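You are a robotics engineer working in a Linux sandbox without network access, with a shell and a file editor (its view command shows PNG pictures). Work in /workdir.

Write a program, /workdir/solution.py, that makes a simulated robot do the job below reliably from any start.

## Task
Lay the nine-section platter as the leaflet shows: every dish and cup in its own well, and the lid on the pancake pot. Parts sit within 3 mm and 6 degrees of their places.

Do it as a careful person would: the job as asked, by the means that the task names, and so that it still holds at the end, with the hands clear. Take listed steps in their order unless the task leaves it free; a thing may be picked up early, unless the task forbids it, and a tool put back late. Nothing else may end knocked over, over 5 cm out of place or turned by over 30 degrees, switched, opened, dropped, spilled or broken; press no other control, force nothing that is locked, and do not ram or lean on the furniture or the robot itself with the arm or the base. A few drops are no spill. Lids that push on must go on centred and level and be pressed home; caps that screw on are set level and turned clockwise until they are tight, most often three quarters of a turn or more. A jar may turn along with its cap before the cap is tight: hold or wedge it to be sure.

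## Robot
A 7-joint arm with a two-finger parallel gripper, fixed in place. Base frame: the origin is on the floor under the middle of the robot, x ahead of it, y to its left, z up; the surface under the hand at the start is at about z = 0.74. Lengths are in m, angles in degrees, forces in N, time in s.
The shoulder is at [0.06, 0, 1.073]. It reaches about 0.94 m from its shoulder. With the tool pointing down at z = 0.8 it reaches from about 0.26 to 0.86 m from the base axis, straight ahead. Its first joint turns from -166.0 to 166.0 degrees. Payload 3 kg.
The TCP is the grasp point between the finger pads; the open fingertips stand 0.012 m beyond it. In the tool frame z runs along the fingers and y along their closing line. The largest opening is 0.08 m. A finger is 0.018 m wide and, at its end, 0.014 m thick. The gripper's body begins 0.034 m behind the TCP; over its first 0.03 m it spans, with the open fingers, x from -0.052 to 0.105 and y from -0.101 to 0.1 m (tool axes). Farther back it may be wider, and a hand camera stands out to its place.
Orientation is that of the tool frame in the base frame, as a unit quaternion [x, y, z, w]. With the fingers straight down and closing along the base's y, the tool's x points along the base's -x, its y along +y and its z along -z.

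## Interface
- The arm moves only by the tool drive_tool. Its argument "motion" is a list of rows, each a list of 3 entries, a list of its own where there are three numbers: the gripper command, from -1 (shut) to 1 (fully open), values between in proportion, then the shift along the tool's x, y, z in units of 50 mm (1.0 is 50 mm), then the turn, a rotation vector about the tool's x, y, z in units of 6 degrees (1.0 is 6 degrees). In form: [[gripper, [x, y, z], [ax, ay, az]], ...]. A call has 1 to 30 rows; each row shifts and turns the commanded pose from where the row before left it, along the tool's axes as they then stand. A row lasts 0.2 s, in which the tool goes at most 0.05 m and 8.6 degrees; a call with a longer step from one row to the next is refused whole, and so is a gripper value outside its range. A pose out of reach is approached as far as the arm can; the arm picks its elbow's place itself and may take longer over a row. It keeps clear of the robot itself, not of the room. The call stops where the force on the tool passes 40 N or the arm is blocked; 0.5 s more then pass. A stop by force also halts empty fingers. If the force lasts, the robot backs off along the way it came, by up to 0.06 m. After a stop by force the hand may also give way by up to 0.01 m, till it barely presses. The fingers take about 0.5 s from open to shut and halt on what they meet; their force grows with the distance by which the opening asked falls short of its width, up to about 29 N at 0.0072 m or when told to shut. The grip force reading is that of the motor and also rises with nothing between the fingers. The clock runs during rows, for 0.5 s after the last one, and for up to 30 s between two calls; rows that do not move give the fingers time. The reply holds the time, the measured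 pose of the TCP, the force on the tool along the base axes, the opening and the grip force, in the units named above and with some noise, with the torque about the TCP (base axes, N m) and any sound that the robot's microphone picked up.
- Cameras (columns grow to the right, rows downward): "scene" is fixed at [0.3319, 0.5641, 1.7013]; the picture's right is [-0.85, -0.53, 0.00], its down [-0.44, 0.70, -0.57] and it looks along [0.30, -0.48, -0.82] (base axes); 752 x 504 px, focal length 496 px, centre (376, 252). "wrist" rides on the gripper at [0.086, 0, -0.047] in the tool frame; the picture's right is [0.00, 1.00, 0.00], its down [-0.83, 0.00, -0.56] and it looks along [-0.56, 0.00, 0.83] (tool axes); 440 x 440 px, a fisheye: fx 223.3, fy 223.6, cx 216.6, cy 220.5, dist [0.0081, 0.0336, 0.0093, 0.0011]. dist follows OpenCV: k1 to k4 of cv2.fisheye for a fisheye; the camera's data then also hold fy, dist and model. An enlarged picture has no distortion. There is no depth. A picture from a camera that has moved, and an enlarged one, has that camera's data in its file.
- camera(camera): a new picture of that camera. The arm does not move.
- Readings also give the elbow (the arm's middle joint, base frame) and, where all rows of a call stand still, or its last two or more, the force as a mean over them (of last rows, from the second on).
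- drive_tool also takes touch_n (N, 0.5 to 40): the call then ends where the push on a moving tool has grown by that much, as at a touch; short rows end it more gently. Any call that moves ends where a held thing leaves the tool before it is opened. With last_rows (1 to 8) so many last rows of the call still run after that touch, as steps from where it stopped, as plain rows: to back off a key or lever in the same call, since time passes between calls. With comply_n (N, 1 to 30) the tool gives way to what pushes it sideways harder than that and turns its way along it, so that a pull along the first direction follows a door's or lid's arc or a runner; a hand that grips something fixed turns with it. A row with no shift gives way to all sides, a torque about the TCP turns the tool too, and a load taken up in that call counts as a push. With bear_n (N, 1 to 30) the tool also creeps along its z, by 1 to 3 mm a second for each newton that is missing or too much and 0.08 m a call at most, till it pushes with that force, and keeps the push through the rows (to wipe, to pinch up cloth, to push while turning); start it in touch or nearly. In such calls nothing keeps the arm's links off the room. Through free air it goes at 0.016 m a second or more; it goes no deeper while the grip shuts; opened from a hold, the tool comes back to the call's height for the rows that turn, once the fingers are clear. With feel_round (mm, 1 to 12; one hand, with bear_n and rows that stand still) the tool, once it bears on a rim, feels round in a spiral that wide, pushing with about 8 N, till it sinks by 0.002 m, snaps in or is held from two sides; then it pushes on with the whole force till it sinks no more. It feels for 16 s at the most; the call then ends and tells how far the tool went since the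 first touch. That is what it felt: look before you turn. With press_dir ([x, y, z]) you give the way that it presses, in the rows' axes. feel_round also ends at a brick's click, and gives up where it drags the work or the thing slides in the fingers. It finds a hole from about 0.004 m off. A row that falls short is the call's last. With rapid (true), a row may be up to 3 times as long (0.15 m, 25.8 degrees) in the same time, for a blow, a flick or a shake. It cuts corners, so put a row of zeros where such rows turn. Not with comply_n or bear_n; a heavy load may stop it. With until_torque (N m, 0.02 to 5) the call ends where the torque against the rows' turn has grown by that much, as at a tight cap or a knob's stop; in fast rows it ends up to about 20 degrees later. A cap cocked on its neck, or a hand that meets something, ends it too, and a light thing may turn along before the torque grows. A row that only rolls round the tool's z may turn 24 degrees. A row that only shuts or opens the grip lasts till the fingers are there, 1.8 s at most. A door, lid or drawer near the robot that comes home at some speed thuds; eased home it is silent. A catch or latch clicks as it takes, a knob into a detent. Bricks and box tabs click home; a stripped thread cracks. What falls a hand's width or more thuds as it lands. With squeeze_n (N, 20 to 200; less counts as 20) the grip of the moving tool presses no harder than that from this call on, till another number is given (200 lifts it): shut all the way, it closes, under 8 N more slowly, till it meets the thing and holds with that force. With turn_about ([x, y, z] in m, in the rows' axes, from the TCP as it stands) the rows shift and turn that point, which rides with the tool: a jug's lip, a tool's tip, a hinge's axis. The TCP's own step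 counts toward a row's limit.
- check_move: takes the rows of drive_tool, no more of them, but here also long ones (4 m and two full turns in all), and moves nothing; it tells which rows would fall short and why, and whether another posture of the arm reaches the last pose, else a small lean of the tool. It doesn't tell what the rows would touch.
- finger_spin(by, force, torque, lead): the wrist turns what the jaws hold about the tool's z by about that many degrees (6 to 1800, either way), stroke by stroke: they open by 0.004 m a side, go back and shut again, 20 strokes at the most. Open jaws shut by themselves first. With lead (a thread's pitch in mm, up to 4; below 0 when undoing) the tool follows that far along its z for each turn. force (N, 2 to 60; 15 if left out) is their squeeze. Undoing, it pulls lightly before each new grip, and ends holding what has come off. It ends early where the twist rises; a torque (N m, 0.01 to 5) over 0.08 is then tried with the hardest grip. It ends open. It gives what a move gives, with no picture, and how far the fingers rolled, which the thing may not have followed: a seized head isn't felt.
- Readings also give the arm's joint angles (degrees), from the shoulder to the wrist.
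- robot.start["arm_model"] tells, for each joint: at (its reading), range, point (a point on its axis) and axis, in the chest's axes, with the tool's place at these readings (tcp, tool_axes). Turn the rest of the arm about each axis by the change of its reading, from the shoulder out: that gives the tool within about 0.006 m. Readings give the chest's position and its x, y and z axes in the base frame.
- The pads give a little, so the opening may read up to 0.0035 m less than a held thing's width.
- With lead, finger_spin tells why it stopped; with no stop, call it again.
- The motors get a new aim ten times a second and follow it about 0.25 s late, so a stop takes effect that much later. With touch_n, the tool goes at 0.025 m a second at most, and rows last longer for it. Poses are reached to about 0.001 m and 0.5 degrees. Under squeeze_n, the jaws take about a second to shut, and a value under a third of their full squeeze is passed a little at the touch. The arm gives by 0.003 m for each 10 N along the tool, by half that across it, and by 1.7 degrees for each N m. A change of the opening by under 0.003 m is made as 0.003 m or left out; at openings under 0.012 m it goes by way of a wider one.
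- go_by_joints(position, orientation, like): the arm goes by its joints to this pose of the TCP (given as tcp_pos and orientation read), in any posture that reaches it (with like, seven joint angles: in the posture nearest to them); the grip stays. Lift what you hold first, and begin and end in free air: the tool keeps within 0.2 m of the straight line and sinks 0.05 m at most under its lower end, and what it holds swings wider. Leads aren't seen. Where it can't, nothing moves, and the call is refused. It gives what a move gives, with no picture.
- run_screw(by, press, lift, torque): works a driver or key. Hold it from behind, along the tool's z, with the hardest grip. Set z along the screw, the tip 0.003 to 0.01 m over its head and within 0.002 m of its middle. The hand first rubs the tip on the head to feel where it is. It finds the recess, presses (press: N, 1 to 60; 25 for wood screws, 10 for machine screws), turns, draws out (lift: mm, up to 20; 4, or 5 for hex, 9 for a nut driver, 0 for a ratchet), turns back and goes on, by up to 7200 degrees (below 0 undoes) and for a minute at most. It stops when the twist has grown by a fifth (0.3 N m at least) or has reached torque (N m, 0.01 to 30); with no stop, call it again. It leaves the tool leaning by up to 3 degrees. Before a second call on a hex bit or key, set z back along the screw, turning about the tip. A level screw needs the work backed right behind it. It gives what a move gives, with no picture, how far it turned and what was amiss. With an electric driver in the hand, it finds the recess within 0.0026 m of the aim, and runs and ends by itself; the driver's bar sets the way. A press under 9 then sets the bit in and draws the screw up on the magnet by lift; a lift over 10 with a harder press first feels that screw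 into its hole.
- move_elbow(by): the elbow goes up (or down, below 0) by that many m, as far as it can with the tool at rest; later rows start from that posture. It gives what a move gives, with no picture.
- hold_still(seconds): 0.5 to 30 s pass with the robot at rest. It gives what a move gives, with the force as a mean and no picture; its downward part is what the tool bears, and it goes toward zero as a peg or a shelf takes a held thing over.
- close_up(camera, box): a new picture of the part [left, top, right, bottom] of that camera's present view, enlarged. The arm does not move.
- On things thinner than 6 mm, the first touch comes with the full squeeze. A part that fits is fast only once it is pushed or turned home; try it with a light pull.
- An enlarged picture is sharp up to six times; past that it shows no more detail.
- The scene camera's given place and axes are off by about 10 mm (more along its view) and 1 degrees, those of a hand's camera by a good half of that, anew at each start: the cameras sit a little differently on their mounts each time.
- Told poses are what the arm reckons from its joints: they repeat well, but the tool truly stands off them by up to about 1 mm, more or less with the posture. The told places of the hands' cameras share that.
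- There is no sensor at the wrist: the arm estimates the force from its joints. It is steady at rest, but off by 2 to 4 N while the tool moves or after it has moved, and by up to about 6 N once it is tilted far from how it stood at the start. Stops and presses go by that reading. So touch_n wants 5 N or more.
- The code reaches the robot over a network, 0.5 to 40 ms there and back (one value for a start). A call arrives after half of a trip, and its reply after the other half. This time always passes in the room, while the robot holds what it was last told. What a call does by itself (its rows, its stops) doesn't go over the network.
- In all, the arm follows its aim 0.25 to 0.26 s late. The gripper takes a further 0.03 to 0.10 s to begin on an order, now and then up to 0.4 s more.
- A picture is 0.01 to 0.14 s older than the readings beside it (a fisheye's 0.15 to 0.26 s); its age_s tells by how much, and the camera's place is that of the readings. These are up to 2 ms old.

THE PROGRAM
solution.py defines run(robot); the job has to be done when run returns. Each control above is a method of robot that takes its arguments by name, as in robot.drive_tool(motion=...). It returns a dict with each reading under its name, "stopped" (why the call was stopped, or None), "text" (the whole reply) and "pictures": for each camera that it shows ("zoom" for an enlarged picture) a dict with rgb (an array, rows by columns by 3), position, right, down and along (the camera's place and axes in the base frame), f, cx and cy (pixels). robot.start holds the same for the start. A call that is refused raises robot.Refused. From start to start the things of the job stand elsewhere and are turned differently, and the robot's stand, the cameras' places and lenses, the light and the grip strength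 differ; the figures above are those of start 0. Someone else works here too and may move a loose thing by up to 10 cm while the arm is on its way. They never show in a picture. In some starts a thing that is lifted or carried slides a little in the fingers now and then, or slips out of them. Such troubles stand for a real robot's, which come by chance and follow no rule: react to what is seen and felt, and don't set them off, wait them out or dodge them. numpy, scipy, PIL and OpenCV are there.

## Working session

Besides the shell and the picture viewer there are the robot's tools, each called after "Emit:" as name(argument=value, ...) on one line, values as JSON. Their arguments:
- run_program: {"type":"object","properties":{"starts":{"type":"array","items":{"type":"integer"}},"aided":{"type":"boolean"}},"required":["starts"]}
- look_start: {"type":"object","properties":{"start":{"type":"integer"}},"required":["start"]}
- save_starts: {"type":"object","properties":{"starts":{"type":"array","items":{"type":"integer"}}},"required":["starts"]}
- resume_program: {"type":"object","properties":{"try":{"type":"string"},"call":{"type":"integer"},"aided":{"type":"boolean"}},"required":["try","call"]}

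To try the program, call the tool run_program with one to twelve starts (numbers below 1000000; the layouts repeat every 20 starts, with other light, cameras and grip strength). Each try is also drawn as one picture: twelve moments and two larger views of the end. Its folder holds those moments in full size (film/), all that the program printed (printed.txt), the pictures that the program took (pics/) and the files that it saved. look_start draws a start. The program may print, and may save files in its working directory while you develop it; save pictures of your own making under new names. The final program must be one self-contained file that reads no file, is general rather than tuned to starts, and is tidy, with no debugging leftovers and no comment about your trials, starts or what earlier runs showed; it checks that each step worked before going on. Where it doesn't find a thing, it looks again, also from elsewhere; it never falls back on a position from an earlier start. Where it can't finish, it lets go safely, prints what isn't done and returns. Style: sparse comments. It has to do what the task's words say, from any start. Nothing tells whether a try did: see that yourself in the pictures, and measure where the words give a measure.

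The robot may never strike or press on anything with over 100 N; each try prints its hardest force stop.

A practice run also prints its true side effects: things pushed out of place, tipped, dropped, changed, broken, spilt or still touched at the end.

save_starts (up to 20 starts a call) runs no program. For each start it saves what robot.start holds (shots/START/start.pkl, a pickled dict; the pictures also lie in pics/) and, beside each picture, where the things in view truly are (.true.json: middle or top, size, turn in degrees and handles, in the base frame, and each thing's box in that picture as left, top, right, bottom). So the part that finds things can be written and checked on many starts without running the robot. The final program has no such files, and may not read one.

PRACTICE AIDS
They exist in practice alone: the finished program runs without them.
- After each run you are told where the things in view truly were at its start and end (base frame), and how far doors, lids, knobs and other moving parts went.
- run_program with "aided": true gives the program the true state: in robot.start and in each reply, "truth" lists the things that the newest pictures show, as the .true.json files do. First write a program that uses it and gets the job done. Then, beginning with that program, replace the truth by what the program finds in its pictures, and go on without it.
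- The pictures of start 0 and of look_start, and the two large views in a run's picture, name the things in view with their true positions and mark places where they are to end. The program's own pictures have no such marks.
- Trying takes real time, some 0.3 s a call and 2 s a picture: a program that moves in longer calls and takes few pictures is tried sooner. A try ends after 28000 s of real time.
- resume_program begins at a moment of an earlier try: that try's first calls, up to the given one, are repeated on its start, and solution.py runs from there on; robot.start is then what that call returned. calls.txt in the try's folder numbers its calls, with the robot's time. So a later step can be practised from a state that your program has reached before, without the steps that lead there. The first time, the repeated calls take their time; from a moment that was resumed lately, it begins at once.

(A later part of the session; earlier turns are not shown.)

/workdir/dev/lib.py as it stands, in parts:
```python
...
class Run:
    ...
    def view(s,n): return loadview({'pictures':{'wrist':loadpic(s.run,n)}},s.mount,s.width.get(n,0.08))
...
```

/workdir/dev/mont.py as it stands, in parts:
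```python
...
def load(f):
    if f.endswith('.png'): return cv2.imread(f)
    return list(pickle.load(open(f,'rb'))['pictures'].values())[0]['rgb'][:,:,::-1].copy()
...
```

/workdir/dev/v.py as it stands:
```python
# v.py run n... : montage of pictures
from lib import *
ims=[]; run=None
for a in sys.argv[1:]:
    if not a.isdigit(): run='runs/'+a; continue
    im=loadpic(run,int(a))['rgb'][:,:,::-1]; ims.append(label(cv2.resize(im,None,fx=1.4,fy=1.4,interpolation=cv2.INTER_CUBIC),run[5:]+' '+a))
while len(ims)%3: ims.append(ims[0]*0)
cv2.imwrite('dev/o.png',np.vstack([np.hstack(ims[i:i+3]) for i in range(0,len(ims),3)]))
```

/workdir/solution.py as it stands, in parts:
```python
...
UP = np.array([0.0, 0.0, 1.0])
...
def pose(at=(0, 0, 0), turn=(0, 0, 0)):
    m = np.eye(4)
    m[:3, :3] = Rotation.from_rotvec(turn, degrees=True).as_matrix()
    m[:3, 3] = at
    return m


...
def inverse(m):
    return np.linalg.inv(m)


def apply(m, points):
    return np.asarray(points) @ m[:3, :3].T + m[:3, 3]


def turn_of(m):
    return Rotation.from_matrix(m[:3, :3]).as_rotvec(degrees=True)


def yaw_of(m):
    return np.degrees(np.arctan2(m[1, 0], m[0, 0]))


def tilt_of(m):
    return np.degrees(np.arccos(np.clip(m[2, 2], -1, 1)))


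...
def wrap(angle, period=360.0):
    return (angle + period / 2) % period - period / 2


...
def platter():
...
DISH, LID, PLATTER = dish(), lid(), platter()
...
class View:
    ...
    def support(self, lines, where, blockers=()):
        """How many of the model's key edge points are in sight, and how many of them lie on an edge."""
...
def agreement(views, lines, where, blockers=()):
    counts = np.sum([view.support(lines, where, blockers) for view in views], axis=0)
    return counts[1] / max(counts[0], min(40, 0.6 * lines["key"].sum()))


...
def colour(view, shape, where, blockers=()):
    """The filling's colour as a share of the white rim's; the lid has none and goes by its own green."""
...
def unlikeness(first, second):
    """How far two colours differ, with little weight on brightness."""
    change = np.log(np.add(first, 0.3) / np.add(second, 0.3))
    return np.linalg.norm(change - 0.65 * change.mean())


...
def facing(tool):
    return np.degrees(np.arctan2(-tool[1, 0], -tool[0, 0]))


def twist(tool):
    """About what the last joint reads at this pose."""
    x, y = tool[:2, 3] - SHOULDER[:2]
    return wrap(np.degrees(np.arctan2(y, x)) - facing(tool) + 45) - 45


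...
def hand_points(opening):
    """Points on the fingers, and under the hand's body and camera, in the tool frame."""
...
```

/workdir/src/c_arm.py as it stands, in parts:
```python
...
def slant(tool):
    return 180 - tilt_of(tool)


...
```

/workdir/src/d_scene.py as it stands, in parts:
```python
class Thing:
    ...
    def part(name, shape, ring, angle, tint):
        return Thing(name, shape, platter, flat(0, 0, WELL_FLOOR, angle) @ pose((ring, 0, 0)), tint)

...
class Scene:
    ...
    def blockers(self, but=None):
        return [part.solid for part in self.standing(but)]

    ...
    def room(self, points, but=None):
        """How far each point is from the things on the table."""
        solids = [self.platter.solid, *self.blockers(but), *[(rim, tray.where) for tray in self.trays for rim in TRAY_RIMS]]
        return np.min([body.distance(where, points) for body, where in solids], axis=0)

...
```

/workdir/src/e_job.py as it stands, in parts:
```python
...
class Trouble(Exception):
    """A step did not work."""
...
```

View /workdir/dev/o.png

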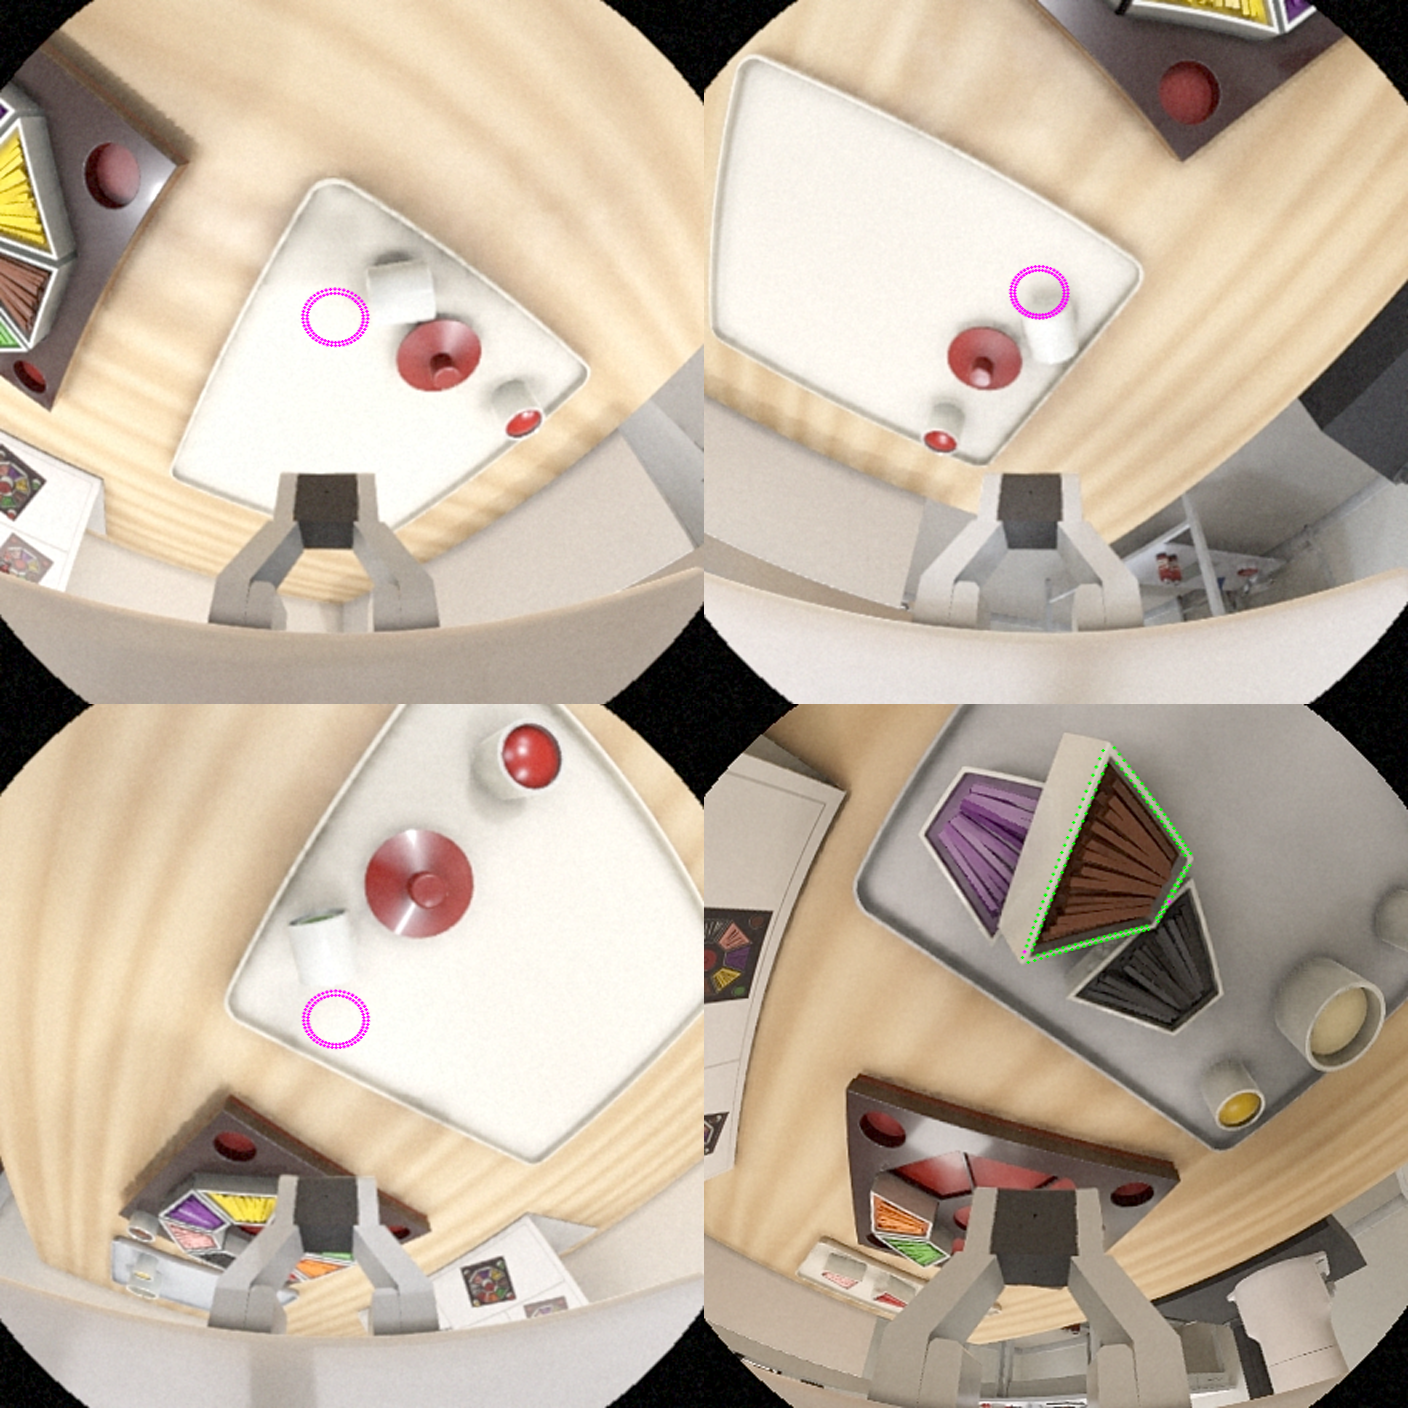

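```bash
cd /workdir && cat > dev/hook.py <<'E'


# ---- development wrapper ----
import traceback as _tb, pickle as _pk, random as _rnd, time as _tm
_LOG = open('log.txt', 'w', buffering=1)
_CAP = 700
_DROP = None
_ONLY = None
_state = dict(n=0, t=0.0, truth={}, armed=False, dropped=set())
def _show(m): return 'None' if m is None else '[%.1f %.1f %.1f] y%.1f t%.1f' % (*(m[:3, 3] * 1000), yaw_of(m), tilt_of(m))
def _log(*a): print('%3d %6.1f' % (_state['n'], _state['t']), *a, file=_LOG)
def _truth(thing):
    nm = {'lid': 'pancake pot lid', 'platter': 'lacquer platter'}.get(thing.name, thing.name)
    if nm == 'tray': nm = 'cream topping tray' if thing.where is None or thing.where[1, 3] > 0.05 else 'grey topping tray'
    t = _state['truth'].get(nm)
    return '' if not t else 'TRUE %s y%s t%s' % (np.round(np.array(t['centre']) * 1000), t['yaw'] + (90 if thing.shape is DISH else 0), t['tilt'])
def _mid(thing): return 'mid %s' % np.round(apply(thing.where, thing.shape.height / 2 * UP) * 1000, 1)
class _Rec:
    def __init__(self, robot):
        self.r, self.start, self.Refused, self.calls = robot, robot.start, robot.Refused, []
    def __getattr__(self, name):
        def call(**kw):
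            if name == 'drive_tool' and _state['armed'] and len(kw['motion']) > 8:
                rows = kw['motion']; k = _rnd.randrange(2, len(rows) - 4); g = rows[0][0]; z = [0, 0, 0]
                kw = dict(kw, motion=rows[:k] + [[min(1, g + 0.3), *rows[k][1:]], [min(1, g + 0.3), z, z], [min(1, g + 0.3), z, z], [g, z, z], [g, z, z]])
                _state['armed'] = False; _log('TESTDROP row', k, 'of', len(rows))
            rep = getattr(self.r, name)(**kw)
            _state['n'] += 1; _state['t'] = rep.get('t', _state['t'])
            if rep.get('truth'): _state['truth'] = {t['name']: t for t in rep['truth']}
            if _state['n'] > _CAP: raise RuntimeError('call cap')
            if name == 'drive_tool' and (rep['stopped'] or 'ound' in rep['text']):
                _log('   stop:', rep['stopped'], '| F', rep['wrist_force'], 'w', rep['width'], '|', ' '.join(l for l in rep['text'].split('\n') if 'ound' in l)[:200])
            return rep
        return call
def _wrap(cls, name, after=None, before=None):
    f = getattr(cls, name)
    def g(self, *a, **k):
        if before: before(self, *a, **k)
        r = f(self, *a, **k)
        if after: after(self, r, *a, **k)
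        return r
    setattr(cls, name, g)
def _lk(a, v): v.n, v.opening = _state['n'], a.opening
_wrap(Arm, 'look', _lk)
def _dump(tag, s, views=(), **more):
    _pk.dump(dict(views=[(v.n, v.tool, v.opening) for v in views], mount=_state.get('mount'), truth=_state['truth'],
                  things=[(t.name, t.where, t.place, t.seen, t.laid, t.missed) for t in [s.platter, *s.parts, *s.trays]], **more), open('%s_%03d.pkl' % (tag, _state['n']), 'wb'))
def _meas(s, r, views, thing, guess):
    if _state.get('quiet'): return
    if r is not None or thing.seen:
        w = r if r is not None else guess
        c = colour(views[-1], thing.shape, w) if thing.tint is not None else None
        _log('  measure', thing.name, _show(r), 'was', _show(guess), 'a%.2f' % agreement(views, thing.shape.edges, w), '' if c is None else 'c%.2f' % unlikeness(c, thing.tint), _truth(thing))
_wrap(Scene, 'measure', _meas)
def _da0(s, views, part, centre, radius):
    _dump('askew', s, views, part=part.name, centre=centre, radius=radius); _state['quiet'] = _tm.process_time()
def _da1(s, r, views, part, centre, radius):
    _log('ASKEW', part.name, part.seen, _show(part.where), _mid(part) if part.seen else '', 'a%.2f' % agreement(views, part.shape.edges, part.where, s.blockers(part)) if part.seen else '', _truth(part), 'cpu %.0f' % (_tm.process_time() - _state.pop('quiet')))
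_wrap(Scene, 'detect_askew', _da1, _da0)
def _fp(s, r, view, guess=None, blockers=()):
    n, k = view.support(PLATTER.edges, s.platter.where, [*blockers, *s.blockers()])
    _log('  platter', r, _show(s.platter.where), 'n%d a%.2f' % (n, k / max(n, 1)), _truth(s.platter))
_wrap(Scene, 'follow_platter', _fp)
def _mh(j, r, view):
    h = j.held; loc = pose(turn=(0, 180, 0)) @ h; p = j.scene.load
    _log('  hold', np.round(h[:3, 3] * 1000, 1), 'lean', np.round(np.degrees(h[:2, 2]), 1), 'yaw %.1f' % wrap(yaw_of(loc), 90), 'a%.2f' % agreement([view], p.shape.held_edges, view.tool @ h, j.scene.blockers()), 'w', j.arm.opening, _show(view.tool @ h), _truth(p))
_wrap(Job, 'measure_hold', _mh)
def _mv(a, r, *goals, **k):
    e = a.tool[:3, 3] - goals[-1][:3, 3]
    _log(' move', r, np.round(goals[-1][:3, 3] * 1000, 1), 'psi %.0f tw %.0f sl %.0f' % (facing(goals[-1]), twist(goals[-1]), slant(goals[-1])), 'err', np.round(e * 1000, 1), {q: v for q, v in k.items() if q == 'touch_n'} or '', 'w', a.opening)
_wrap(Arm, 'move', _mv)
for _n in ('lay', 'search', 'pull_tray', 'return_tray'):
    _wrap(Job, _n, before=lambda j, t, *a, _n=_n: _log(_n.upper(), t.name))
def _pick(j, p, g):
    _log('PICK', p.name, 'plain' if g.plain else 'ODD', 'cost %.1f w %.1f open %.1f pitch %.0f slant %.0f room %.1f' % (g.cost, g.width * 1000, g.opening * 1000, np.degrees(np.arctan2(g.held[0, 2], -g.held[2, 2])), slant(g.tool), 1000 * j.scene.room(apply(g.tool, hand_points(g.opening)), p).min()), _mid(p), 't%.0f' % tilt_of(p.where), _truth(p))
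    if not g.plain or g.cost > 8: _dump('pick', j.scene, part=p.name, tool=j.arm.tool)
_wrap(Job, 'pick', before=_pick)
def _put(j, p):
    _log('PUT', p.name)
    if _DROP and _state['dropped'].__len__() < 99 and sum(k[0] == p.name for k in _state['dropped']) < _DROP(p):
        _state['dropped'].add((p.name, _state['n'])); _state['armed'] = True
_wrap(Job, 'put', before=_put)
for _n in ('inspect', 'let_go', 'find_platter', 'set_down'):
    _wrap(Job, _n, before=lambda j, _n=_n: _log(_n.upper()))
def _sv(j, r):
    _state['mount'] = j.arm.mount; _rnd.seed(int(j.scene.platter.where[0, 3] * 1e7))
    _log('SURVEY mount', np.round(j.arm.mount[:3, 3] * 1000, 1), np.round(turn_of(j.arm.mount), 2), _show(j.scene.platter.where), [p.name for p in j.scene.parts if not p.seen], len(j.scene.trays))
_wrap(Job, 'survey', _sv)
_wrap(Job, 'release', before=lambda j, o: _log('RELEASE', j.scene.load.name, 'off', _show(inverse(j.scene.load.target) @ j.arm.tool @ j.held) if j.scene.load.base.where is not None else '', 'open', round(o, 4)))
_ti = Trouble.__init__
Trouble.__init__ = lambda self, *a: (_log('TROUBLE', *a), _ti(self, *a))[1]
_run = run
def run(robot):
    rec = _Rec(robot)
    if _DROP: globals()['print'] = lambda *a, _p=print, **k: _p(*a, **k) if k or not ('slipped' in a[0] or 'askew' in a[0]) else None
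    try:
        _run(rec)
    except Exception:
        _log(_tb.format_exc()); print(_tb.format_exc()[-600:])
    _log('END'); print('calls', _state['n'], 't', _state['t'])
E
cat > mk.sh <<'E'
#!/bin/bash
cd /workdir
if [ "$1" = final ]; then cat src/[a-y]_*.py > solution.py; else cat src/[a-y]_*.py dev/hook.py > solution.py; fi
if [ "$1" = drop ]; then echo "_DROP = lambda p: ${2:-1}; _CAP = ${3:-1100}" >> solution.py; fi
python3 -c "import ast;ast.parse(open('solution.py').read())" && wc solution.py
E
./mk.sh drop && python3 -m pyflakes solution.py 2>/dev/null | head
```

```text
 1391  7725 65669 solution.py
```

Emit:
run_program(starts=[0,3], aided=true)

```text
start 0: the program ran to its end; ended at 1833 s after 816 calls; force stops 2, the hardest at 40 N; side effects: none; picture: runs/012_start0/film.png
truly, at the start (base frame, m): lacquer platter middle [0.587, 0.015, 0.751], turned -22.0 degrees; carrot dish middle [0.633, -0.379, 0.759], turned -92.0 degrees; cucumber dish middle [0.733, 0.447, 0.759], turned -80.0 degrees; beef dish middle [0.725, -0.383, 0.759], turned -92.0 degrees; egg yolk dish middle [0.642, 0.432, 0.759], turned 100.0 degrees; cabbage dish middle [0.73, -0.273, 0.759], turned 88.0 degrees; shrimp dish middle [0.752, 0.339, 0.759], turned 100.0 degrees; mushroom dish middle [0.638, -0.269, 0.759], turned -92.0 degrees; pepper dish middle [0.661, 0.323, 0.759], turned -80.0 degrees; mustard cup middle [0.534, -0.24, 0.761], turned -2.0 degrees; chilli paste cup middle [0.535, 0.439, 0.761], turned 10.0 degrees; pesto cup middle [0.562, 0.281, 0.761], turned 10.0 degrees; bean paste cup middle [0.527, -0.4, 0.761], turned -2.0 degrees; pancake pot middle [0.53, -0.32, 0.764], turned -2.0 degrees; pancake pot lid middle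 [0.548, 0.36, 0.759], turned 10.0 degrees
truly, at the end (base frame, m): lacquer platter middle [0.587, 0.015, 0.751], turned -22.0 degrees; carrot dish middle [0.656, -0.013, 0.765], turned -112.0 degrees; cucumber dish middle [0.655, 0.043, 0.765], turned -67.0 degrees; beef dish middle [0.616, 0.084, 0.765], turned -22.0 degrees; egg yolk dish middle [0.559, 0.085, 0.765], turned 23.0 degrees; cabbage dish middle [0.517, 0.044, 0.765], turned 68.0 degrees; shrimp dish middle [0.518, -0.013, 0.765], turned 113.0 degrees; mushroom dish middle [0.558, -0.055, 0.765], turned 158.0 degrees; pepper dish middle [0.616, -0.054, 0.765], turned -157.0 degrees; mustard cup middle [0.641, -0.114, 0.767], turned 23.0 degrees; chilli paste cup middle [0.715, 0.069, 0.767], turned -69.0 degrees; pesto cup middle [0.532, 0.144, 0.767], turned -150.0 degrees; bean paste cup middle [0.526, -0.245, 0.761], turned -77.0 degrees; pancake pot middle [0.587, 0.015, 0.77], turned 92.0 degrees; pancake pot lid middle [0.589, 0.015, 0.798], turned -27.0 degrees; grey topping tray middle [0.625, -0.324, 0.747], turned -92.0 degrees
carrot dish: the fingers met something on their way down
bean paste cup: the fingers met something on their way down
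bean paste cup: the fingers met something on their way down
bean paste cup: the fingers met something on their way down
bean paste cup: the fingers met something on their way down
bean paste cup: the fingers met something on their way down
bean paste cup: the fingers met something on their way down
bean paste cup: the fingers met something on their way down
pancake pot: the arm was stopped on its way
bean paste cup: the fingers met something on their way down
bean paste cup: the fingers met something on their way down
bean paste cup: the fingers did not close on it
bean paste cup: the fingers did not close on it
bean paste cup: the fingers did not close on it
bean paste cup: the fingers met something on their way down
bean paste cup: the arm was stopped on its way
bean paste cup: the arm was stopped on its way
Stopped: the arm was stopped on its way
Not done: the bean paste cup is not in its place; a tray is not put back
calls 816 t 1833.2

start 3: the program ran to its end; ended at 1301 s after 629 calls; force stops 0; side effects: none; picture: runs/012_start3/film.png
truly, at the start (base frame, m): lacquer platter middle [0.592, 0.164, 0.751], turned -58.0 degrees; carrot dish middle [0.653, -0.231, 0.759], turned -90.0 degrees; cucumber dish middle [0.738, 0.576, 0.759], turned -88.0 degrees; beef dish middle [0.745, -0.231, 0.759], turned -90.0 degrees; egg yolk dish middle [0.646, 0.573, 0.759], turned 92.0 degrees; cabbage dish middle [0.745, -0.121, 0.759], turned 90.0 degrees; shrimp dish middle [0.741, 0.466, 0.759], turned 92.0 degrees; mushroom dish middle [0.653, -0.121, 0.759], turned -90.0 degrees; pepper dish middle [0.649, 0.463, 0.759], turned -88.0 degrees; mustard cup middle [0.548, -0.096, 0.761], turned 0.0 degrees; chilli paste cup middle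 [0.54, 0.595, 0.761], turned 2.0 degrees; pesto cup middle [0.545, 0.435, 0.761], turned 2.0 degrees; bean paste cup middle [0.548, -0.256, 0.761], turned 0.0 degrees; pancake pot middle [0.548, -0.176, 0.764], turned 0.0 degrees; pancake pot lid middle [0.542, 0.515, 0.759], turned 2.0 degrees; grey topping tray middle [0.643, -0.176, 0.747], turned -90.0 degrees
truly, at the end (base frame, m): lacquer platter middle [0.592, 0.164, 0.751], turned -58.0 degrees; carrot dish middle [0.656, 0.204, 0.765], turned -58.0 degrees; cucumber dish middle [0.608, 0.237, 0.765], turned -12.0 degrees; beef dish middle [0.552, 0.228, 0.765], turned 32.0 degrees; egg yolk dish middle [0.519, 0.181, 0.765], turned 77.0 degrees; cabbage dish middle [0.528, 0.124, 0.765], turned 122.0 degrees; shrimp dish middle [0.575, 0.092, 0.765], turned 167.0 degrees; mushroom dish middle [0.631, 0.1, 0.765], turned -148.0 degrees; pepper dish middle [0.665, 0.148, 0.765], turned -103.0 degrees; mustard cup middle [0.729, 0.134, 0.767], turned -74.0 degrees; chilli paste cup middle [0.371, 0.589, 0.761], turned 2.0 degrees; pesto cup middle [0.382, 0.459, 0.761], turned -18.0 degrees; bean paste cup middle [0.56, 0.028, 0.767], turned 25.0 degrees; pancake pot middle [0.592, 0.164, 0.77], turned 8.0 degrees; pancake pot lid middle [0.372, 0.516, 0.759], turned 4.0 degrees; grey topping tray middle [0.643, -0.176, 0.747], turned -90.0 degrees
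carrot dish: it is not seen in the fingers
pesto cup: the fingers met something on their way down
pesto cup: the fingers met something on their way down
pesto cup: the fingers met something on their way down
pesto cup: the fingers met something on their way down
pesto cup: the fingers met something on their way down
pesto cup: the fingers met something on their way down
pesto cup: the arm was stopped on its way
chilli paste cup: the arm was stopped on its way
chilli paste cup: the arm was stopped on its way
chilli paste cup: the arm was stopped on its way
chilli paste cup: the arm was stopped on its way
chilli paste cup: the arm was stopped on its way
chilli paste cup: the arm was stopped on its way
chilli paste cup: the arm was stopped on its way
chilli paste cup: the arm was stopped on its way
mustard cup: the arm was stopped on its way
lid: the arm was stopped on its way
lid: the arm was stopped on its way
lid: the arm was stopped on its way
lid: the arm was stopped on its way
lid: the arm was stopped on its way
lid: the arm was stopped on its way
lid: the arm was stopped on its way
lid: the arm was stopped on its way
pesto cup: the arm was stopped on its way
pesto cup: the arm was stopped on its way
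pesto cup: the arm was stopped on its way
pesto cup: the arm was stopped on its way
pesto cup: the arm was stopped on its way
pesto cup: the arm was stopped on its way
pesto cup: the arm was stopped on its way
pesto cup: the arm was stopped on its way
chilli paste cup: the arm was stopped on its way
chilli paste cup: the arm was stopped on its way
chilli paste cup: the arm was stopped on its way
chilli paste cup: the arm was stopped on its way
chilli paste cup: the arm was stopped on its way
chilli paste cup: the arm was stopped on its way
chilli paste cup: the arm was stopped on its way
chilli paste cup: the arm was stopped on its way
lid: the arm was stopped on its way
lid: the arm was stopped on its way
lid: the arm was stopped on its way
lid: the arm was stopped on its way
lid: the arm was stopped on its way
lid: the arm was stopped on its way
lid: the arm was stopped on its way
lid: the arm was stopped on its way
Stopped: the arm was stopped on its way
Not done: the pesto cup is not in its place; the chilli paste cup is not in its place; the lid is not in its place; a tray is not put back
calls 629 t 1300.7
```

```bash
cd /workdir; for r in 012_start0 012_start3; do echo == $r; grep -E "ASKEW|PICK.*ODD|TESTDROP|TROUBLE (the|it is not|it does|it was)|stop: [^N]" runs/$r/log.txt | cut -c1-200 | awk 'NR<=64'; done
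```

```text
== 012_start0
 32   66.9 TESTDROP row 4 of 21
 50  106.7    stop: stopped in row 5: the force on the tool changed by as much as was asked; the commanded pose now lies on the row's line, as far along as the tool got | F [0.1, -0.1, 1.3] w 0.0547 |
 57  117.9    stop: stopped in row 4: the force on the tool changed by as much as was asked; the commanded pose now lies on the row's line, as far along as the tool got | F [1.4, 1.1, 1.5] w 0.0728 | 
 57  117.9 TROUBLE the fingers met something on their way down
 68  137.8 TESTDROP row 14 of 21
 86  177.6    stop: stopped in row 5: the force on the tool changed by as much as was asked; the commanded pose now lies on the row's line, as far along as the tool got | F [-0.6, -0.3, -0.4] w 0.0547
 96  191.9 TESTDROP row 10 of 19
110  223.8 ASKEW egg yolk dish True [569.6 214.5 748.0] y149.7 t20.5 mid [568.7 209.4 762. ] a0.99 TRUE [568. 210. 763.] y147.0 t20 cpu 28
124  281.9    stop: stopped in row 4: the force on the tool changed by as much as was asked; the commanded pose now lies on the row's line, as far along as the tool got | F [0.9, -0.6, 0.8] w 0.0547 |
134  297.2 TESTDROP row 6 of 24
148  326.2 ASKEW beef dish True [700.6 -261.5 772.5] y19.3 t29.8 mid [ 693.1 -261.2  785.5] a0.97 TRUE [ 693. -260.  786.] y14.0 t30 cpu 27
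150  359.4 PICK beef dish ODD cost 7.3 w 63.7 open 80.0 pitch 30 slant 10 room 6.4 mid [ 692.8 -261.2  786.1] t30 TRUE [ 693. -260.  786.] y14.0 t30
156  374.6    stop: stopped in row 7: the force on the tool changed by as much as was asked; the commanded pose now lies on the row's line, as far along as the tool got | F [-0.6, -0.1, -0.8] w 0.0659
173  402.6    stop: stopped in row 5: the force on the tool changed by as much as was asked; the commanded pose now lies on the row's line, as far along as the tool got | F [-0.2, -1.4, 1.0] w 0.0547 
183  418.9 TESTDROP row 7 of 21
201  457.4    stop: stopped in row 5: the force on the tool changed by as much as was asked; the commanded pose now lies on the row's line, as far along as the tool got | F [1.3, 0.3, 0.9] w 0.0547 | 
211  471.3 TESTDROP row 15 of 20
225  501.8 ASKEW cabbage dish True [536.2 24.2 771.7] y171.8 t32.4 mid [536.1  32.2 784.4] a0.92 TRUE [535.  33. 785.] y168.0 t32 cpu 23
239  551.1    stop: stopped in row 4: the force on the tool changed by as much as was asked; the commanded pose now lies on the row's line, as far along as the tool got | F [0.2, 0.1, 0.1] w 0.0547 | 
249  565.4 TESTDROP row 15 of 20
263  599.9 ASKEW pepper dish True [609.0 -5.5 766.5] y-70.5 t33.9 mid [601.3  -2.2 779. ] a0.94 TRUE [600.  -1. 779.] y-60.0 t34 cpu 24
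265  630.9 PICK pepper dish ODD cost 15.8 w 55.0 open 65.0 pitch 20 slant 25 room 2.4 mid [601.   -2.2 779.1] t34 TRUE [600.  -1. 779.] y-60.0 t34
271  647.1    stop: stopped in row 6: the force on the tool changed by as much as was asked; the commanded pose now lies on the row's line, as far along as the tool got | F [0.7, 0.8, 0.2] w 0.0547 | 
287  674.2    stop: stopped in row 4: the force on the tool changed by as much as was asked; the commanded pose now lies on the row's line, as far along as the tool got | F [-0.9, 0.7, 1.4] w 0.0547 |
297  688.3 TESTDROP row 15 of 20
311  718.4 ASKEW mushroom dish True [557.5 -77.0 760.4] y-123.0 t13.6 mid [558.8 -73.8 775. ] a0.99 TRUE [559. -73. 776.] y238.0 t13 cpu 20
325  759.7    stop: stopped in row 5: the force on the tool changed by as much as was asked; the commanded pose now lies on the row's line, as far along as the tool got | F [0.4, 0.2, 0.9] w 0.0547 | 
336  779.1 TESTDROP row 20 of 30
350  810.3 ASKEW bean paste cup True [500.8 -217.5 760.7] y-25.6 t78.5 mid [ 516.9 -213.1  764.1] a0.93 TRUE [ 517. -212.  764.] y117.0 t77 cpu 11
356  839.3 PICK bean paste cup ODD cost 60.1 w 34.0 open 44.0 pitch 70 slant 25 room -9.2 mid [ 516.9 -213.6  764.5] t78 TRUE [ 517. -212.  764.] y117.0 t77
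358  843.5    stop: stopped in row 5: the force on the tool changed by as much as was asked; the commanded pose now lies on the row's line, as far along as the tool got | F [-0.1, 0.6, 1.0] w 0.0441 |
358  843.5 TROUBLE the fingers met something on their way down
364  857.1 PICK bean paste cup ODD cost 61.0 w 34.0 open 40.0 pitch -50 slant 33 room -11.4 mid [ 516.9 -213.6  764.5] t78 TRUE [ 521. -216.  761.] y103.0 t90
366  860.8    stop: stopped in row 3: the force on the tool changed by as much as was asked; the commanded pose now lies on the row's line, as far along as the tool got | F [-2.2, -0.2, -1.2] w 0.0399
366  860.8 TROUBLE the fingers met something on their way down
369  867.1 PICK bean paste cup ODD cost 61.9 w 34.0 open 52.0 pitch -50 slant 36 room -9.7 mid [ 516.9 -213.6  764.5] t78 TRUE [ 521. -216.  761.] y103.0 t90
371  871.1    stop: stopped in row 4: the force on the tool changed by as much as was asked; the commanded pose now lies on the row's line, as far along as the tool got | F [0.2, 1.9, 1.3] w 0.0521 | 
371  871.1 TROUBLE the fingers met something on their way down
375  878.6 PICK bean paste cup ODD cost 68.3 w 34.0 open 52.0 pitch -50 slant 33 room -12.1 mid [ 516.9 -213.6  764.5] t78 TRUE [ 521. -216.  761.] y103.0 t90
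377  882.4    stop: stopped in row 3: the force on the tool changed by as much as was asked; the commanded pose now lies on the row's line, as far along as the tool got | F [-2.0, 0.3, 0.6] w 0.0519 |
377  882.4 TROUBLE the fingers met something on their way down
392  913.5 ASKEW bean paste cup True [499.2 -219.4 760.2] y-174.7 t99.5 mid [ 515.5 -215.7  757.4] a0.86 TRUE [ 521. -216.  761.] y103.0 t90 cpu 10
396  933.3 PICK bean paste cup ODD cost 78.2 w 34.0 open 52.0 pitch -60 slant 40 room -13.3 mid [ 515.5 -215.7  757.4] t100 TRUE [ 521. -216.  761.] y103.0 t90
398  936.9    stop: stopped in row 3: the force on the tool changed by as much as was asked; the commanded pose now lies on the row's line, as far along as the tool got | F [-1.5, 0.6, -0.4] w 0.0521 
398  936.9 TROUBLE the fingers met something on their way down
402  943.2 PICK bean paste cup ODD cost 84.8 w 34.0 open 52.0 pitch -70 slant 32 room -12.4 mid [ 515.5 -215.7  757.4] t100 TRUE [ 521. -216.  761.] y103.0 t90
404  947.2    stop: stopped in row 3: the force on the tool changed by as much as was asked; the commanded pose now lies on the row's line, as far along as the tool got | F [-0.3, 1.2, 0.4] w 0.0521 |
404  947.2 TROUBLE the fingers met something on their way down
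408  954.1 PICK bean paste cup ODD cost 82.2 w 34.0 open 52.0 pitch -70 slant 34 room -9.1 mid [ 515.5 -215.7  757.4] t100 TRUE [ 521. -216.  761.] y103.0 t90
410  956.9    stop: stopped in row 2: the force on the tool changed by as much as was asked; the commanded pose now lies on the row's line, as far along as the tool got | F [-3.0, 0.0, -0.8] w 0.0521 
410  956.9 TROUBLE the fingers met something on their way down
418  971.0 TESTDROP row 3 of 10
432  997.1 ASKEW pesto cup True [524.1 229.0 753.1] y0.1 t0.3 mid [524.2 229.  770.1] a0.97 TRUE [523. 230. 771.] y22.0 t0 cpu 10
446 1034.0    stop: stopped in row 4: the force on the tool changed by as much as was asked; the commanded pose now lies on the row's line, as far along as the tool got | F [-1.2, -1.4, 3.2] w 0.0334 
456 1047.7 TESTDROP row 17 of 22
474 1086.5    stop: stopped in row 3: the force on the tool changed by as much as was asked; the commanded pose now lies on the row's line, as far along as the tool got | F [0.3, -0.9, 0.6] w 0.0336 |
481 1096.9    stop: stopped in row 5: the force on the tool changed by as much as was asked; the commanded pose now lies on the row's line, as far along as the tool got | F [-0.2, 0.5, 1.2] w 0.0336 |
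491 1112.0 TESTDROP row 5 of 12
509 1144.9    stop: stopped in row 5: the force on the tool changed by as much as was asked; the commanded pose now lies on the row's line, as far along as the tool got | F [-1.1, -0.9, 2.0] w 0.0336 
519 1159.1 TESTDROP row 6 of 19
533 1188.7 ASKEW pancake pot False [552.4 -187.2 744.0] y-153.1 t0.0   TRUE [ 525. -139.  769.] y26.0 t90 cpu 9
539 1210.7 ASKEW pancake pot True [534.4 -159.9 771.1] y24.9 t92.1 mid [ 526.  -141.8  770.4] a0.77 TRUE [ 525. -139.  769.] y26.0 t90 cpu 7
541 1221.6 PICK pancake pot ODD cost 11.9 w 58.0 open 76.0 pitch 70 slant 25 room 2.7 mid [ 524.7 -136.   773.7] t90 TRUE [ 525. -139.  769.] y26.0 t90
547 1236.4    stop: stopped in row 5: the force on the tool changed by as much as was asked; the commanded pose now lies on the row's line, as far along as the tool got | F [-3.6, 0.7, -3.0] w 0.0576 
== 012_start3
 32   71.1 TESTDROP row 3 of 18
 50  109.4    stop: stopped in row 5: the force on the tool changed by as much as was asked; the commanded pose now lies on the row's line, as far along as the tool got | F [0.3, -0.8, 1.0] w 0.0549 |
 61  129.9 TESTDROP row 5 of 23
 86  174.6 TROUBLE it is not seen in the fingers
105  215.0    stop: stopped in row 5: the force on the tool changed by as much as was asked; the commanded pose now lies on the row's line, as far along as the tool got | F [1.5, -0.6, 0.5] w 0.0549 |
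115  231.6 TESTDROP row 11 of 21
133  268.5    stop: stopped in row 5: the force on the tool changed by as much as was asked; the commanded pose now lies on the row's line, as far along as the tool got | F [1.0, -1.3, 1.7] w 0.0549 |
143  283.0 TESTDROP row 6 of 25
157  309.3 ASKEW beef dish True [699.4 -119.4 773.0] y30.1 t0.2 mid [ 699.4 -119.4  788. ] a0.98 TRUE [ 699. -120.  789.] y30.0 t0 cpu 25
171  354.4    stop: stopped in row 5: the force on the tool changed by as much as was asked; the commanded pose now lies on the row's line, as far along as the tool got | F [0.2, -0.8, -0.1] w 0.0549 
181  368.1 TESTDROP row 5 of 20
199  406.1    stop: stopped in row 5: the force on the tool changed by as much as was asked; the commanded pose now lies on the row's line, as far along as the tool got | F [0.3, -1.5, 1.1] w 0.0549 |
209  421.2 TESTDROP row 6 of 18
223  445.6 ASKEW cabbage dish True [679.0 -19.4 744.8] y177.4 t13.4 mid [680.4 -16.3 759.4] a0.97 TRUE [680. -17. 760.] y178.0 t13 cpu 29
237  502.7    stop: stopped in row 4: the force on the tool changed by as much as was asked; the commanded pose now lies on the row's line, as far along as the tool got | F [-0.1, -0.1, -1.5] w 0.0549
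247  519.6 TESTDROP row 5 of 19
265  559.9    stop: stopped in row 5: the force on the tool changed by as much as was asked; the commanded pose now lies on the row's line, as far along as the tool got | F [1.5, 0.0, -0.3] w 0.0549 |
275  574.2 TESTDROP row 7 of 14
289  603.2 ASKEW mushroom dish True [650.5 23.6 752.6] y-33.3 t31.1 mid [656.9  19.3 765.5] a0.96 TRUE [657.  18. 766.] y-34.0 t30 cpu 18
291  624.8 PICK mushroom dish ODD cost 7.9 w 63.7 open 80.0 pitch -20 slant 11 room 3.9 mid [656.9  19.3 765.5] t31 TRUE [657.  18. 766.] y-34.0 t30
297  639.6    stop: stopped in row 6: the force on the tool changed by as much as was asked; the commanded pose now lies on the row's line, as far along as the tool got | F [0.6, -1.3, 0.7] w 0.064 | 
313  664.4    stop: stopped in row 5: the force on the tool changed by as much as was asked; the commanded pose now lies on the row's line, as far along as the tool got | F [0.4, 0.3, 0.6] w 0.0549 | 
323  680.2 TESTDROP row 11 of 16
337  705.0 ASKEW bean paste cup False [666.5 107.8 766.6] y0.1 t11.1   TRUE [609.  -3. 757.] y-115.0 t90 cpu 11
343  728.9 ASKEW bean paste cup False [666.5 107.8 766.6] y0.1 t11.1   TRUE [609.  -3. 757.] y-115.0 t90 cpu 7
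359  764.5 ASKEW bean paste cup True [596.5 5.9 760.9] y168.6 t92.0 mid [611.8  -1.5 760.3] a0.95 TRUE [609.  -3. 757.] y-115.0 t90 cpu 10
361  777.5 PICK bean paste cup ODD cost 17.1 w 34.0 open 40.0 pitch 80 slant 12 room 2.0 mid [611.2  -2.7 760.3] t92 TRUE [609.  -3. 757.] y-115.0 t90
367  792.9    stop: stopped in row 6: the force on the tool changed by as much as was asked; the commanded pose now lies on the row's line, as far along as the tool got | F [1.5, 0.0, 0.5] w 0.033 | 
384  823.3    stop: stopped in row 4: the force on the tool changed by as much as was asked; the commanded pose now lies on the row's line, as far along as the tool got | F [1.1, -0.1, 2.8] w 0.0333 |
394  838.4 TESTDROP row 4 of 30
408  866.7 ASKEW pesto cup False [387.6 395.9 744.0] y-91.0 t0.0   TRUE [382. 459. 761.] y-18.0 t180 cpu 6
414  886.0 ASKEW pesto cup False [387.6 395.9 744.0] y-91.0 t0.0   TRUE [382. 459. 761.] y-18.0 t180 cpu 7
430  921.1 ASKEW pesto cup False [608.9 243.9 763.0] y-0.0 t0.0   TRUE [382. 459. 761.] y-18.0 t180 cpu 8
436  942.0 ASKEW pesto cup False [608.9 243.9 763.0] y-0.0 t0.0   TRUE [382. 459. 761.] y-18.0 t180 cpu 6
442  961.0 ASKEW pesto cup True [670.2 244.5 781.4] y178.8 t107.1 mid [654.  245.6 776.4] a0.77 TRUE [382. 459. 761.] y-18.0 t180 cpu 5
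444  973.1 PICK pesto cup ODD cost 54.2 w 34.0 open 40.0 pitch 90 slant 22 room -8.0 mid [654.  245.6 776.4] t107 TRUE [382. 459. 761.] y-18.0 t180
446  977.7    stop: stopped in row 4: the force on the tool changed by as much as was asked; the commanded pose now lies on the row's line, as far along as the tool got | F [1.3, -0.1, 1.5] w 0.0398 |
446  977.7 TROUBLE the fingers met something on their way down
450  982.7 PICK pesto cup ODD cost 64.6 w 34.0 open 52.0 pitch 90 slant 22 room -9.6 mid [654.  245.6 776.4] t107 TRUE [382. 459. 761.] y-18.0 t180
452  986.7    stop: stopped in row 5: the force on the tool changed by as much as was asked; the commanded pose now lies on the row's line, as far along as the tool got | F [1.7, 0.0, 0.6] w 0.0517 | 
452  986.7 TROUBLE the fingers met something on their way down
456  992.6 PICK pesto cup ODD cost 70.7 w 34.0 open 52.0 pitch 80 slant 40 room -11.2 mid [654.  245.6 776.4] t107 TRUE [382. 459. 761.] y-18.0 t180
458  996.8    stop: stopped in row 4: the force on the tool changed by as much as was asked; the commanded pose now lies on the row's line, as far along as the tool got | F [1.0, 0.5, 2.1] w 0.0517 | 
458  996.8 TROUBLE the fingers met something on their way down
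462 1003.8 PICK pesto cup ODD cost 70.6 w 34.0 open 52.0 pitch 70 slant 40 room -14.4 mid [654.  245.6 776.4] t107 TRUE [382. 459. 761.] y-18.0 t180
464 1006.8    stop: stopped in row 3: the force on the tool changed by as much as was asked; the commanded pose now lies on the row's line, as far along as the tool got | F [0.6, -0.8, 1.5] w 0.0517 |
464 1006.8 TROUBLE the fingers met something on their way down
467 1011.9 PICK pesto cup ODD cost 78.3 w 34.0 open 52.0 pitch 80 slant 41 room -14.8 mid [654.  245.6 776.4] t107 TRUE [382. 459. 761.] y-18.0 t180
469 1014.5    stop: stopped in row 2: the force on the tool changed by as much as was asked; the commanded pose now lies on the row's line, as far along as the tool got | F [-0.2, 1.2, 2.1] w 0.0517 |
469 1014.5 TROUBLE the fingers met something on their way down
472 1020.2 PICK pesto cup ODD cost 78.4 w 34.0 open 40.0 pitch 90 slant 22 room -8.2 mid [654.  245.6 776.4] t107 TRUE [382. 459. 761.] y-18.0 t180
474 1024.8    stop: stopped in row 5: the force on the tool changed by as much as was asked; the commanded pose now lies on the row's line, as far along as the tool got | F [1.1, 0.4, 0.5] w 0.0398 | 
474 1024.8 TROUBLE the fingers met something on their way down
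477 1030.3 TROUBLE the arm was stopped on its way
478 1032.7 TROUBLE the arm was stopped on its way
479 1033.5 TROUBLE the arm was stopped on its way
480 1034.3 TROUBLE the arm was stopped on its way
481 1035.1 TROUBLE the arm was stopped on its way
482 1035.9 TROUBLE the arm was stopped on its way
483 1036.7 TROUBLE the arm was stopped on its way
484 1037.5 TROUBLE the arm was stopped on its way
485 1038.3 TROUBLE the arm was stopped on its way
486 1042.5 TROUBLE the arm was stopped on its way
493 1052.1 TESTDROP row 3 of 17
```

```bash
cd /workdir && f() { awk -v a=$2 -v b=$3 '$1>=a && $1<=b' runs/$1/log.txt | sed 's/stopped in row//; s/the force on the tool changed by as much as was asked; the commanded pose now lies on the row.s line, as far along as the tool got/TOUCH/' | cut -c1-${4:-190}; }; declare -f f > dev/f.sh; f 012_start0 54 58; echo; f 012_start3 75 88; echo; f 012_start3 474 479 330; echo; grep -n "40 N\|blocked\|short" runs/012_start0/log.txt | cut -c1-300 | head; grep -A3 -E "^ *(477|478) " runs/012_start3/calls.txt | cut -c1-300
```

```text
 54  113.4  move True [ 633.3 -379.6  846.5] psi 88 tw -121 sl 0 err [-1.1  0.3  0.5]  w 0.0728
 55  113.4   measure carrot dish [632.9 -380.5 744.0] y-2.2 t0.0 was [633.3 -379.6 744.0] y-2.3 t0.0 a1.00 c0.07 TRUE [ 633. -379.  759.] y-2.0 t0
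 55  113.4   measure beef dish [725.1 -383.8 744.0] y-2.1 t0.0 was [725.7 -383.1 744.0] y-1.8 t0.0 a1.00 c0.02 TRUE [ 725. -383.  759.] y-2.0 t0
 55  113.4   measure mushroom dish [637.0 -270.3 744.0] y-2.3 t0.0 was [637.5 -269.8 744.0] y-2.3 t0.0 a0.96 c0.07 TRUE [ 638. -269.  759.] y-2.0 t0
 55  113.4   measure bean paste cup [526.7 -401.6 744.0] y-0.0 t0.0 was [528.8 -401.4 742.6] y-0.0 t3.7 a1.00 c0.09 TRUE [ 527. -400.  761.] y-2.0 t0
 55  113.4 PICK carrot dish plain cost 1.4 w 55.0 open 73.0 pitch -0 slant 0 room 11.5 mid [ 632.9 -380.5  759. ] t0 TRUE [ 633. -379.  759.] y-2.0 t0
 56  115.3  move True [ 632.9 -380.5  826.5] psi 88 tw -121 sl 0 err [-0.8 -0.3  0.6]  w 0.0728
 57  117.9    stop:  4: TOUCH | F [1.4, 1.1, 1.5] w 0.0728 | 
 57  117.9  move False [ 632.9 -380.5  771.5] psi 88 tw -121 sl 0 err [ 0.7  0.3 15.8] {'touch_n': 6.0} w 0.0728
 57  117.9 TROUBLE the fingers met something on their way down
 57  117.9 LET_GO

 75  156.1   measure carrot dish None was [642.6 -170.3 744.0] y7.7 t0.0 a0.14 c0.33 TRUE [ 646. -140.  789.] y7.0 t0
 75  156.1   measure beef dish [745.9 -229.4 744.0] y0.1 t0.0 was [745.6 -229.2 744.0] y0.3 t0.0 a1.00 c0.05 TRUE [ 745. -231.  759.] y0.0 t0
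 75  156.1   measure cabbage dish [745.2 -119.4 744.0] y-179.6 t0.0 was [744.9 -119.6 744.0] y-179.6 t0.0 a1.00 c0.08 TRUE [ 745. -121.  759.] y180.0 t0
 75  156.1   measure mustard cup [548.4 -95.5 744.0] y0.0 t0.0 was [548.7 -95.7 744.0] y0.0 t0.0 a0.98 c0.09 TRUE [548. -96. 761.] y0.0 t0
 75  156.1   measure pancake pot [548.6 -175.3 744.0] y0.0 t0.0 was [548.8 -175.3 744.0] y0.0 t0.0 a0.96 c0.12 TRUE [ 548. -176.  764.] y0.0 t0
 75  156.1 SEARCH carrot dish
 76  160.8  move True [ 659.1 -133.8  880. ] psi -114 tw 102 sl 0 err [-0.1  0.6  0.1]  w 0.0798
 77  160.8   platter False [591.3 164.8 740.3] y32.5 t0.0 n13 a0.98 TRUE [592. 164. 751.] y-58.0 t0
 77  160.8   measure carrot dish [642.5 -169.3 744.0] y7.6 t0.0 was [641.1 -167.3 744.0] y5.0 t0.0 a0.73 c0.06 TRUE [ 646. -140.  789.] y7.0 t0
 78  163.9  move True [ 643.3 -175.3  846.5] psi -82 tw 66 sl 0 err [ 0.6 -0.   0.1]  w 0.0728
 79  163.9   measure carrot dish None was [642.5 -169.3 744.0] y7.6 t0.0 a0.12 c0.36 TRUE [ 646. -140.  789.] y7.0 t0
 79  163.9   measure carrot dish [651.8 -135.4 761.2] y10.1 t9.0 was [657.5 -145.3 744.0] y10.0 t0.0 a0.76 c0.04 TRUE [ 646. -140.  789.] y7.0 t0
 79  163.9   measure beef dish [745.9 -229.1 744.0] y0.2 t0.0 was [745.9 -229.4 744.0] y0.1 t0.0 a1.00 c0.05 TRUE [ 745. -231.  759.] y0.0 t0
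 79  163.9   measure cabbage dish [745.2 -119.4 744.0] y-179.6 t0.0 was [745.2 -119.4 744.0] y-179.6 t0.0 a1.00 c0.09 TRUE [ 745. -121.  759.] y180.0 t0
 79  163.9   measure mustard cup [548.7 -95.4 744.0] y0.0 t0.0 was [548.4 -95.5 744.0] y0.0 t0.0 a0.97 c0.10 TRUE [548. -96. 761.] y0.0 t0
 79  163.9   measure pancake pot [548.9 -175.1 744.0] y0.0 t0.0 was [548.6 -175.3 744.0] y0.0 t0.0 a0.97 c0.12 TRUE [ 548. -176.  764.] y0.0 t0
 80  166.5  move True [ 649.4 -151.2  862.4] psi -79 tw 65 sl 9 err [-0.2 -0.  -0. ]  w 0.0728
 81  166.5   measure carrot dish [650.6 -135.6 760.0] y9.9 t10.5 was [651.8 -135.4 761.2] y10.1 t9.0 a0.81 c0.06 TRUE [ 646. -140.  789.] y7.0 t0
 81  166.5   measure cabbage dish [745.4 -119.6 744.0] y-179.6 t0.0 was [745.2 -119.4 744.0] y-179.6 t0.0 a1.00 c0.08 TRUE [ 745. -121.  759.] y180.0 t0
 81  166.5   measure mustard cup [548.9 -95.4 744.0] y0.0 t0.0 was [548.7 -95.4 744.0] y0.0 t0.0 a0.99 c0.09 TRUE [548. -96. 761.] y0.0 t0
 81  166.5   measure pancake pot [549.0 -175.3 744.0] y0.0 t0.0 was [548.9 -175.1 744.0] y0.0 t0.0 a1.00 c0.12 TRUE [ 548. -176.  764.] y0.0 t0
 81  166.5 PICK carrot dish plain cost 1.8 w 55.0 open 73.0 pitch -0 slant 10 room 4.4 mid [ 650.6 -138.3  774.7] t10 TRUE [ 646. -140.  789.] y7.0 t0
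 82  168.5  move True [ 650.8 -150.6  841.1] psi -80 tw 65 sl 10 err [-0.2  0.   0.1]  w 0.0728
 83  171.6  move True [ 650.7 -140.6  787. ] psi -80 tw 66 sl 10 err [-0.7  0.4  0.2] {'touch_n': 6.0} w 0.0728
 85  174.6  move True [ 650.3 -140.4  830.4] psi -80 tw 66 sl 10 err [-0.1 -0.3 -0.1]  w 0.0551
 86  174.6 TROUBLE it is not seen in the fingers
 86  174.6 LET_GO
 86  174.6 SET_DOWN
 87  181.6  move True [ 380.  -180.   830.4] psi -90 tw 61 sl 0 err [ 0.3  1.5 -0.3]  w 0.0551
 88  185.3  move True [ 380.2 -179.1  761.5] psi -90 tw 61 sl 0 err [ 0.1 -0.3 -0.4] {'touch_n': 6.0} w 0.0551
 88  185.3 RELEASE carrot dish off [-437.5 -176.7 -16.6] y-32.9 t0.4 open 0.0671

474 1024.8    stop:  5: TOUCH | F [1.1, 0.4, 0.5] w 0.0398 | 
474 1024.8  move False [645.6 246.9 776.8] psi -4 tw 27 sl 22 err [-3.5  3.8 12.5] {'touch_n': 6.0} w 0.0398
474 1024.8 TROUBLE the fingers met something on their way down
474 1024.8 LET_GO
476 1028.5  move True [631.2 261.  880. ] psi -4 tw 28 sl 22 err [ 0.7  0.5 -0.6]  w 0.0398
476 1028.5 LAY pesto cup
477 1030.3  move False [659.8 296.4 832. ] psi -18 tw 44 sl 42 err [-12.5 -15.7  39. ]  w 0.0517
477 1030.3 TROUBLE the arm was stopped on its way
477 1030.3 LET_GO
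477 1030.3 LAY chilli paste cup
478 1032.7  move False [370.8 588.4 847. ] psi 90 tw -28 sl 0 err [ 141.4 -159.2   18. ]  w 0.0517
478 1032.7 TROUBLE the arm was stopped on its way
478 1032.7 LET_GO
478 1032.7 LAY chilli paste cup
479 1033.5  move False [370.8 588.4 847. ] psi 90 tw -28 sl 0 err [ 139.5 -157.9   18. ]  w 0.0517
479 1033.5 TROUBLE the arm was stopped on its way
479 1033.5 LET_GO
479 1033.5 LAY chilli paste cup

858:549 1239.2    stop: stopped in row 7: the arm was blocked; the commanded pose is now the measured one | F [-3.5, -0.9, -2.3] w 0.0695 | 
860:550 1240.2    stop: stopped in row 3: the arm was blocked; the commanded pose is now the measured one | F [-4.1, -0.2, -3.4] w 0.0695 | 
863:551 1241.2    stop: stopped in row 2: the arm was blocked; the commanded pose is now the measured one | F [-3.6, -0.5, -3.4] w 0.0754 | 
867:552 1242.2    stop: stopped in row 3: the arm was blocked (hand on something outside); the commanded pose is now the measured one | F [-4.0, -0.3, -2.2] w 0.0754 | 
1079:703 1572.0    stop: stopped in row 4: the force on the tool passed its limit at 40 N (the readings are from after the stop); the commanded pose is now the measured one | F [-1.0, -0.8, -0.6] w 0.0521 | 
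1208:803 1816.8    stop: stopped in row 7: the force on the tool passed its limit at 40 N (the readings are from after the stop); the commanded pose is now the measured one | F [0.6, -1.3, 0.4] w 0.0519 | 
477 1030.3 s drive_tool
478 1032.7 s drive_tool
479 1033.5 s drive_tool
480 1034.3 s drive_tool
481 1035.1 s drive_tool
```

```bash
cd /workdir && python3 dev/v.py 012_start0 342 346 348 012_start3 398 402 86
```

```text
(no output)
```

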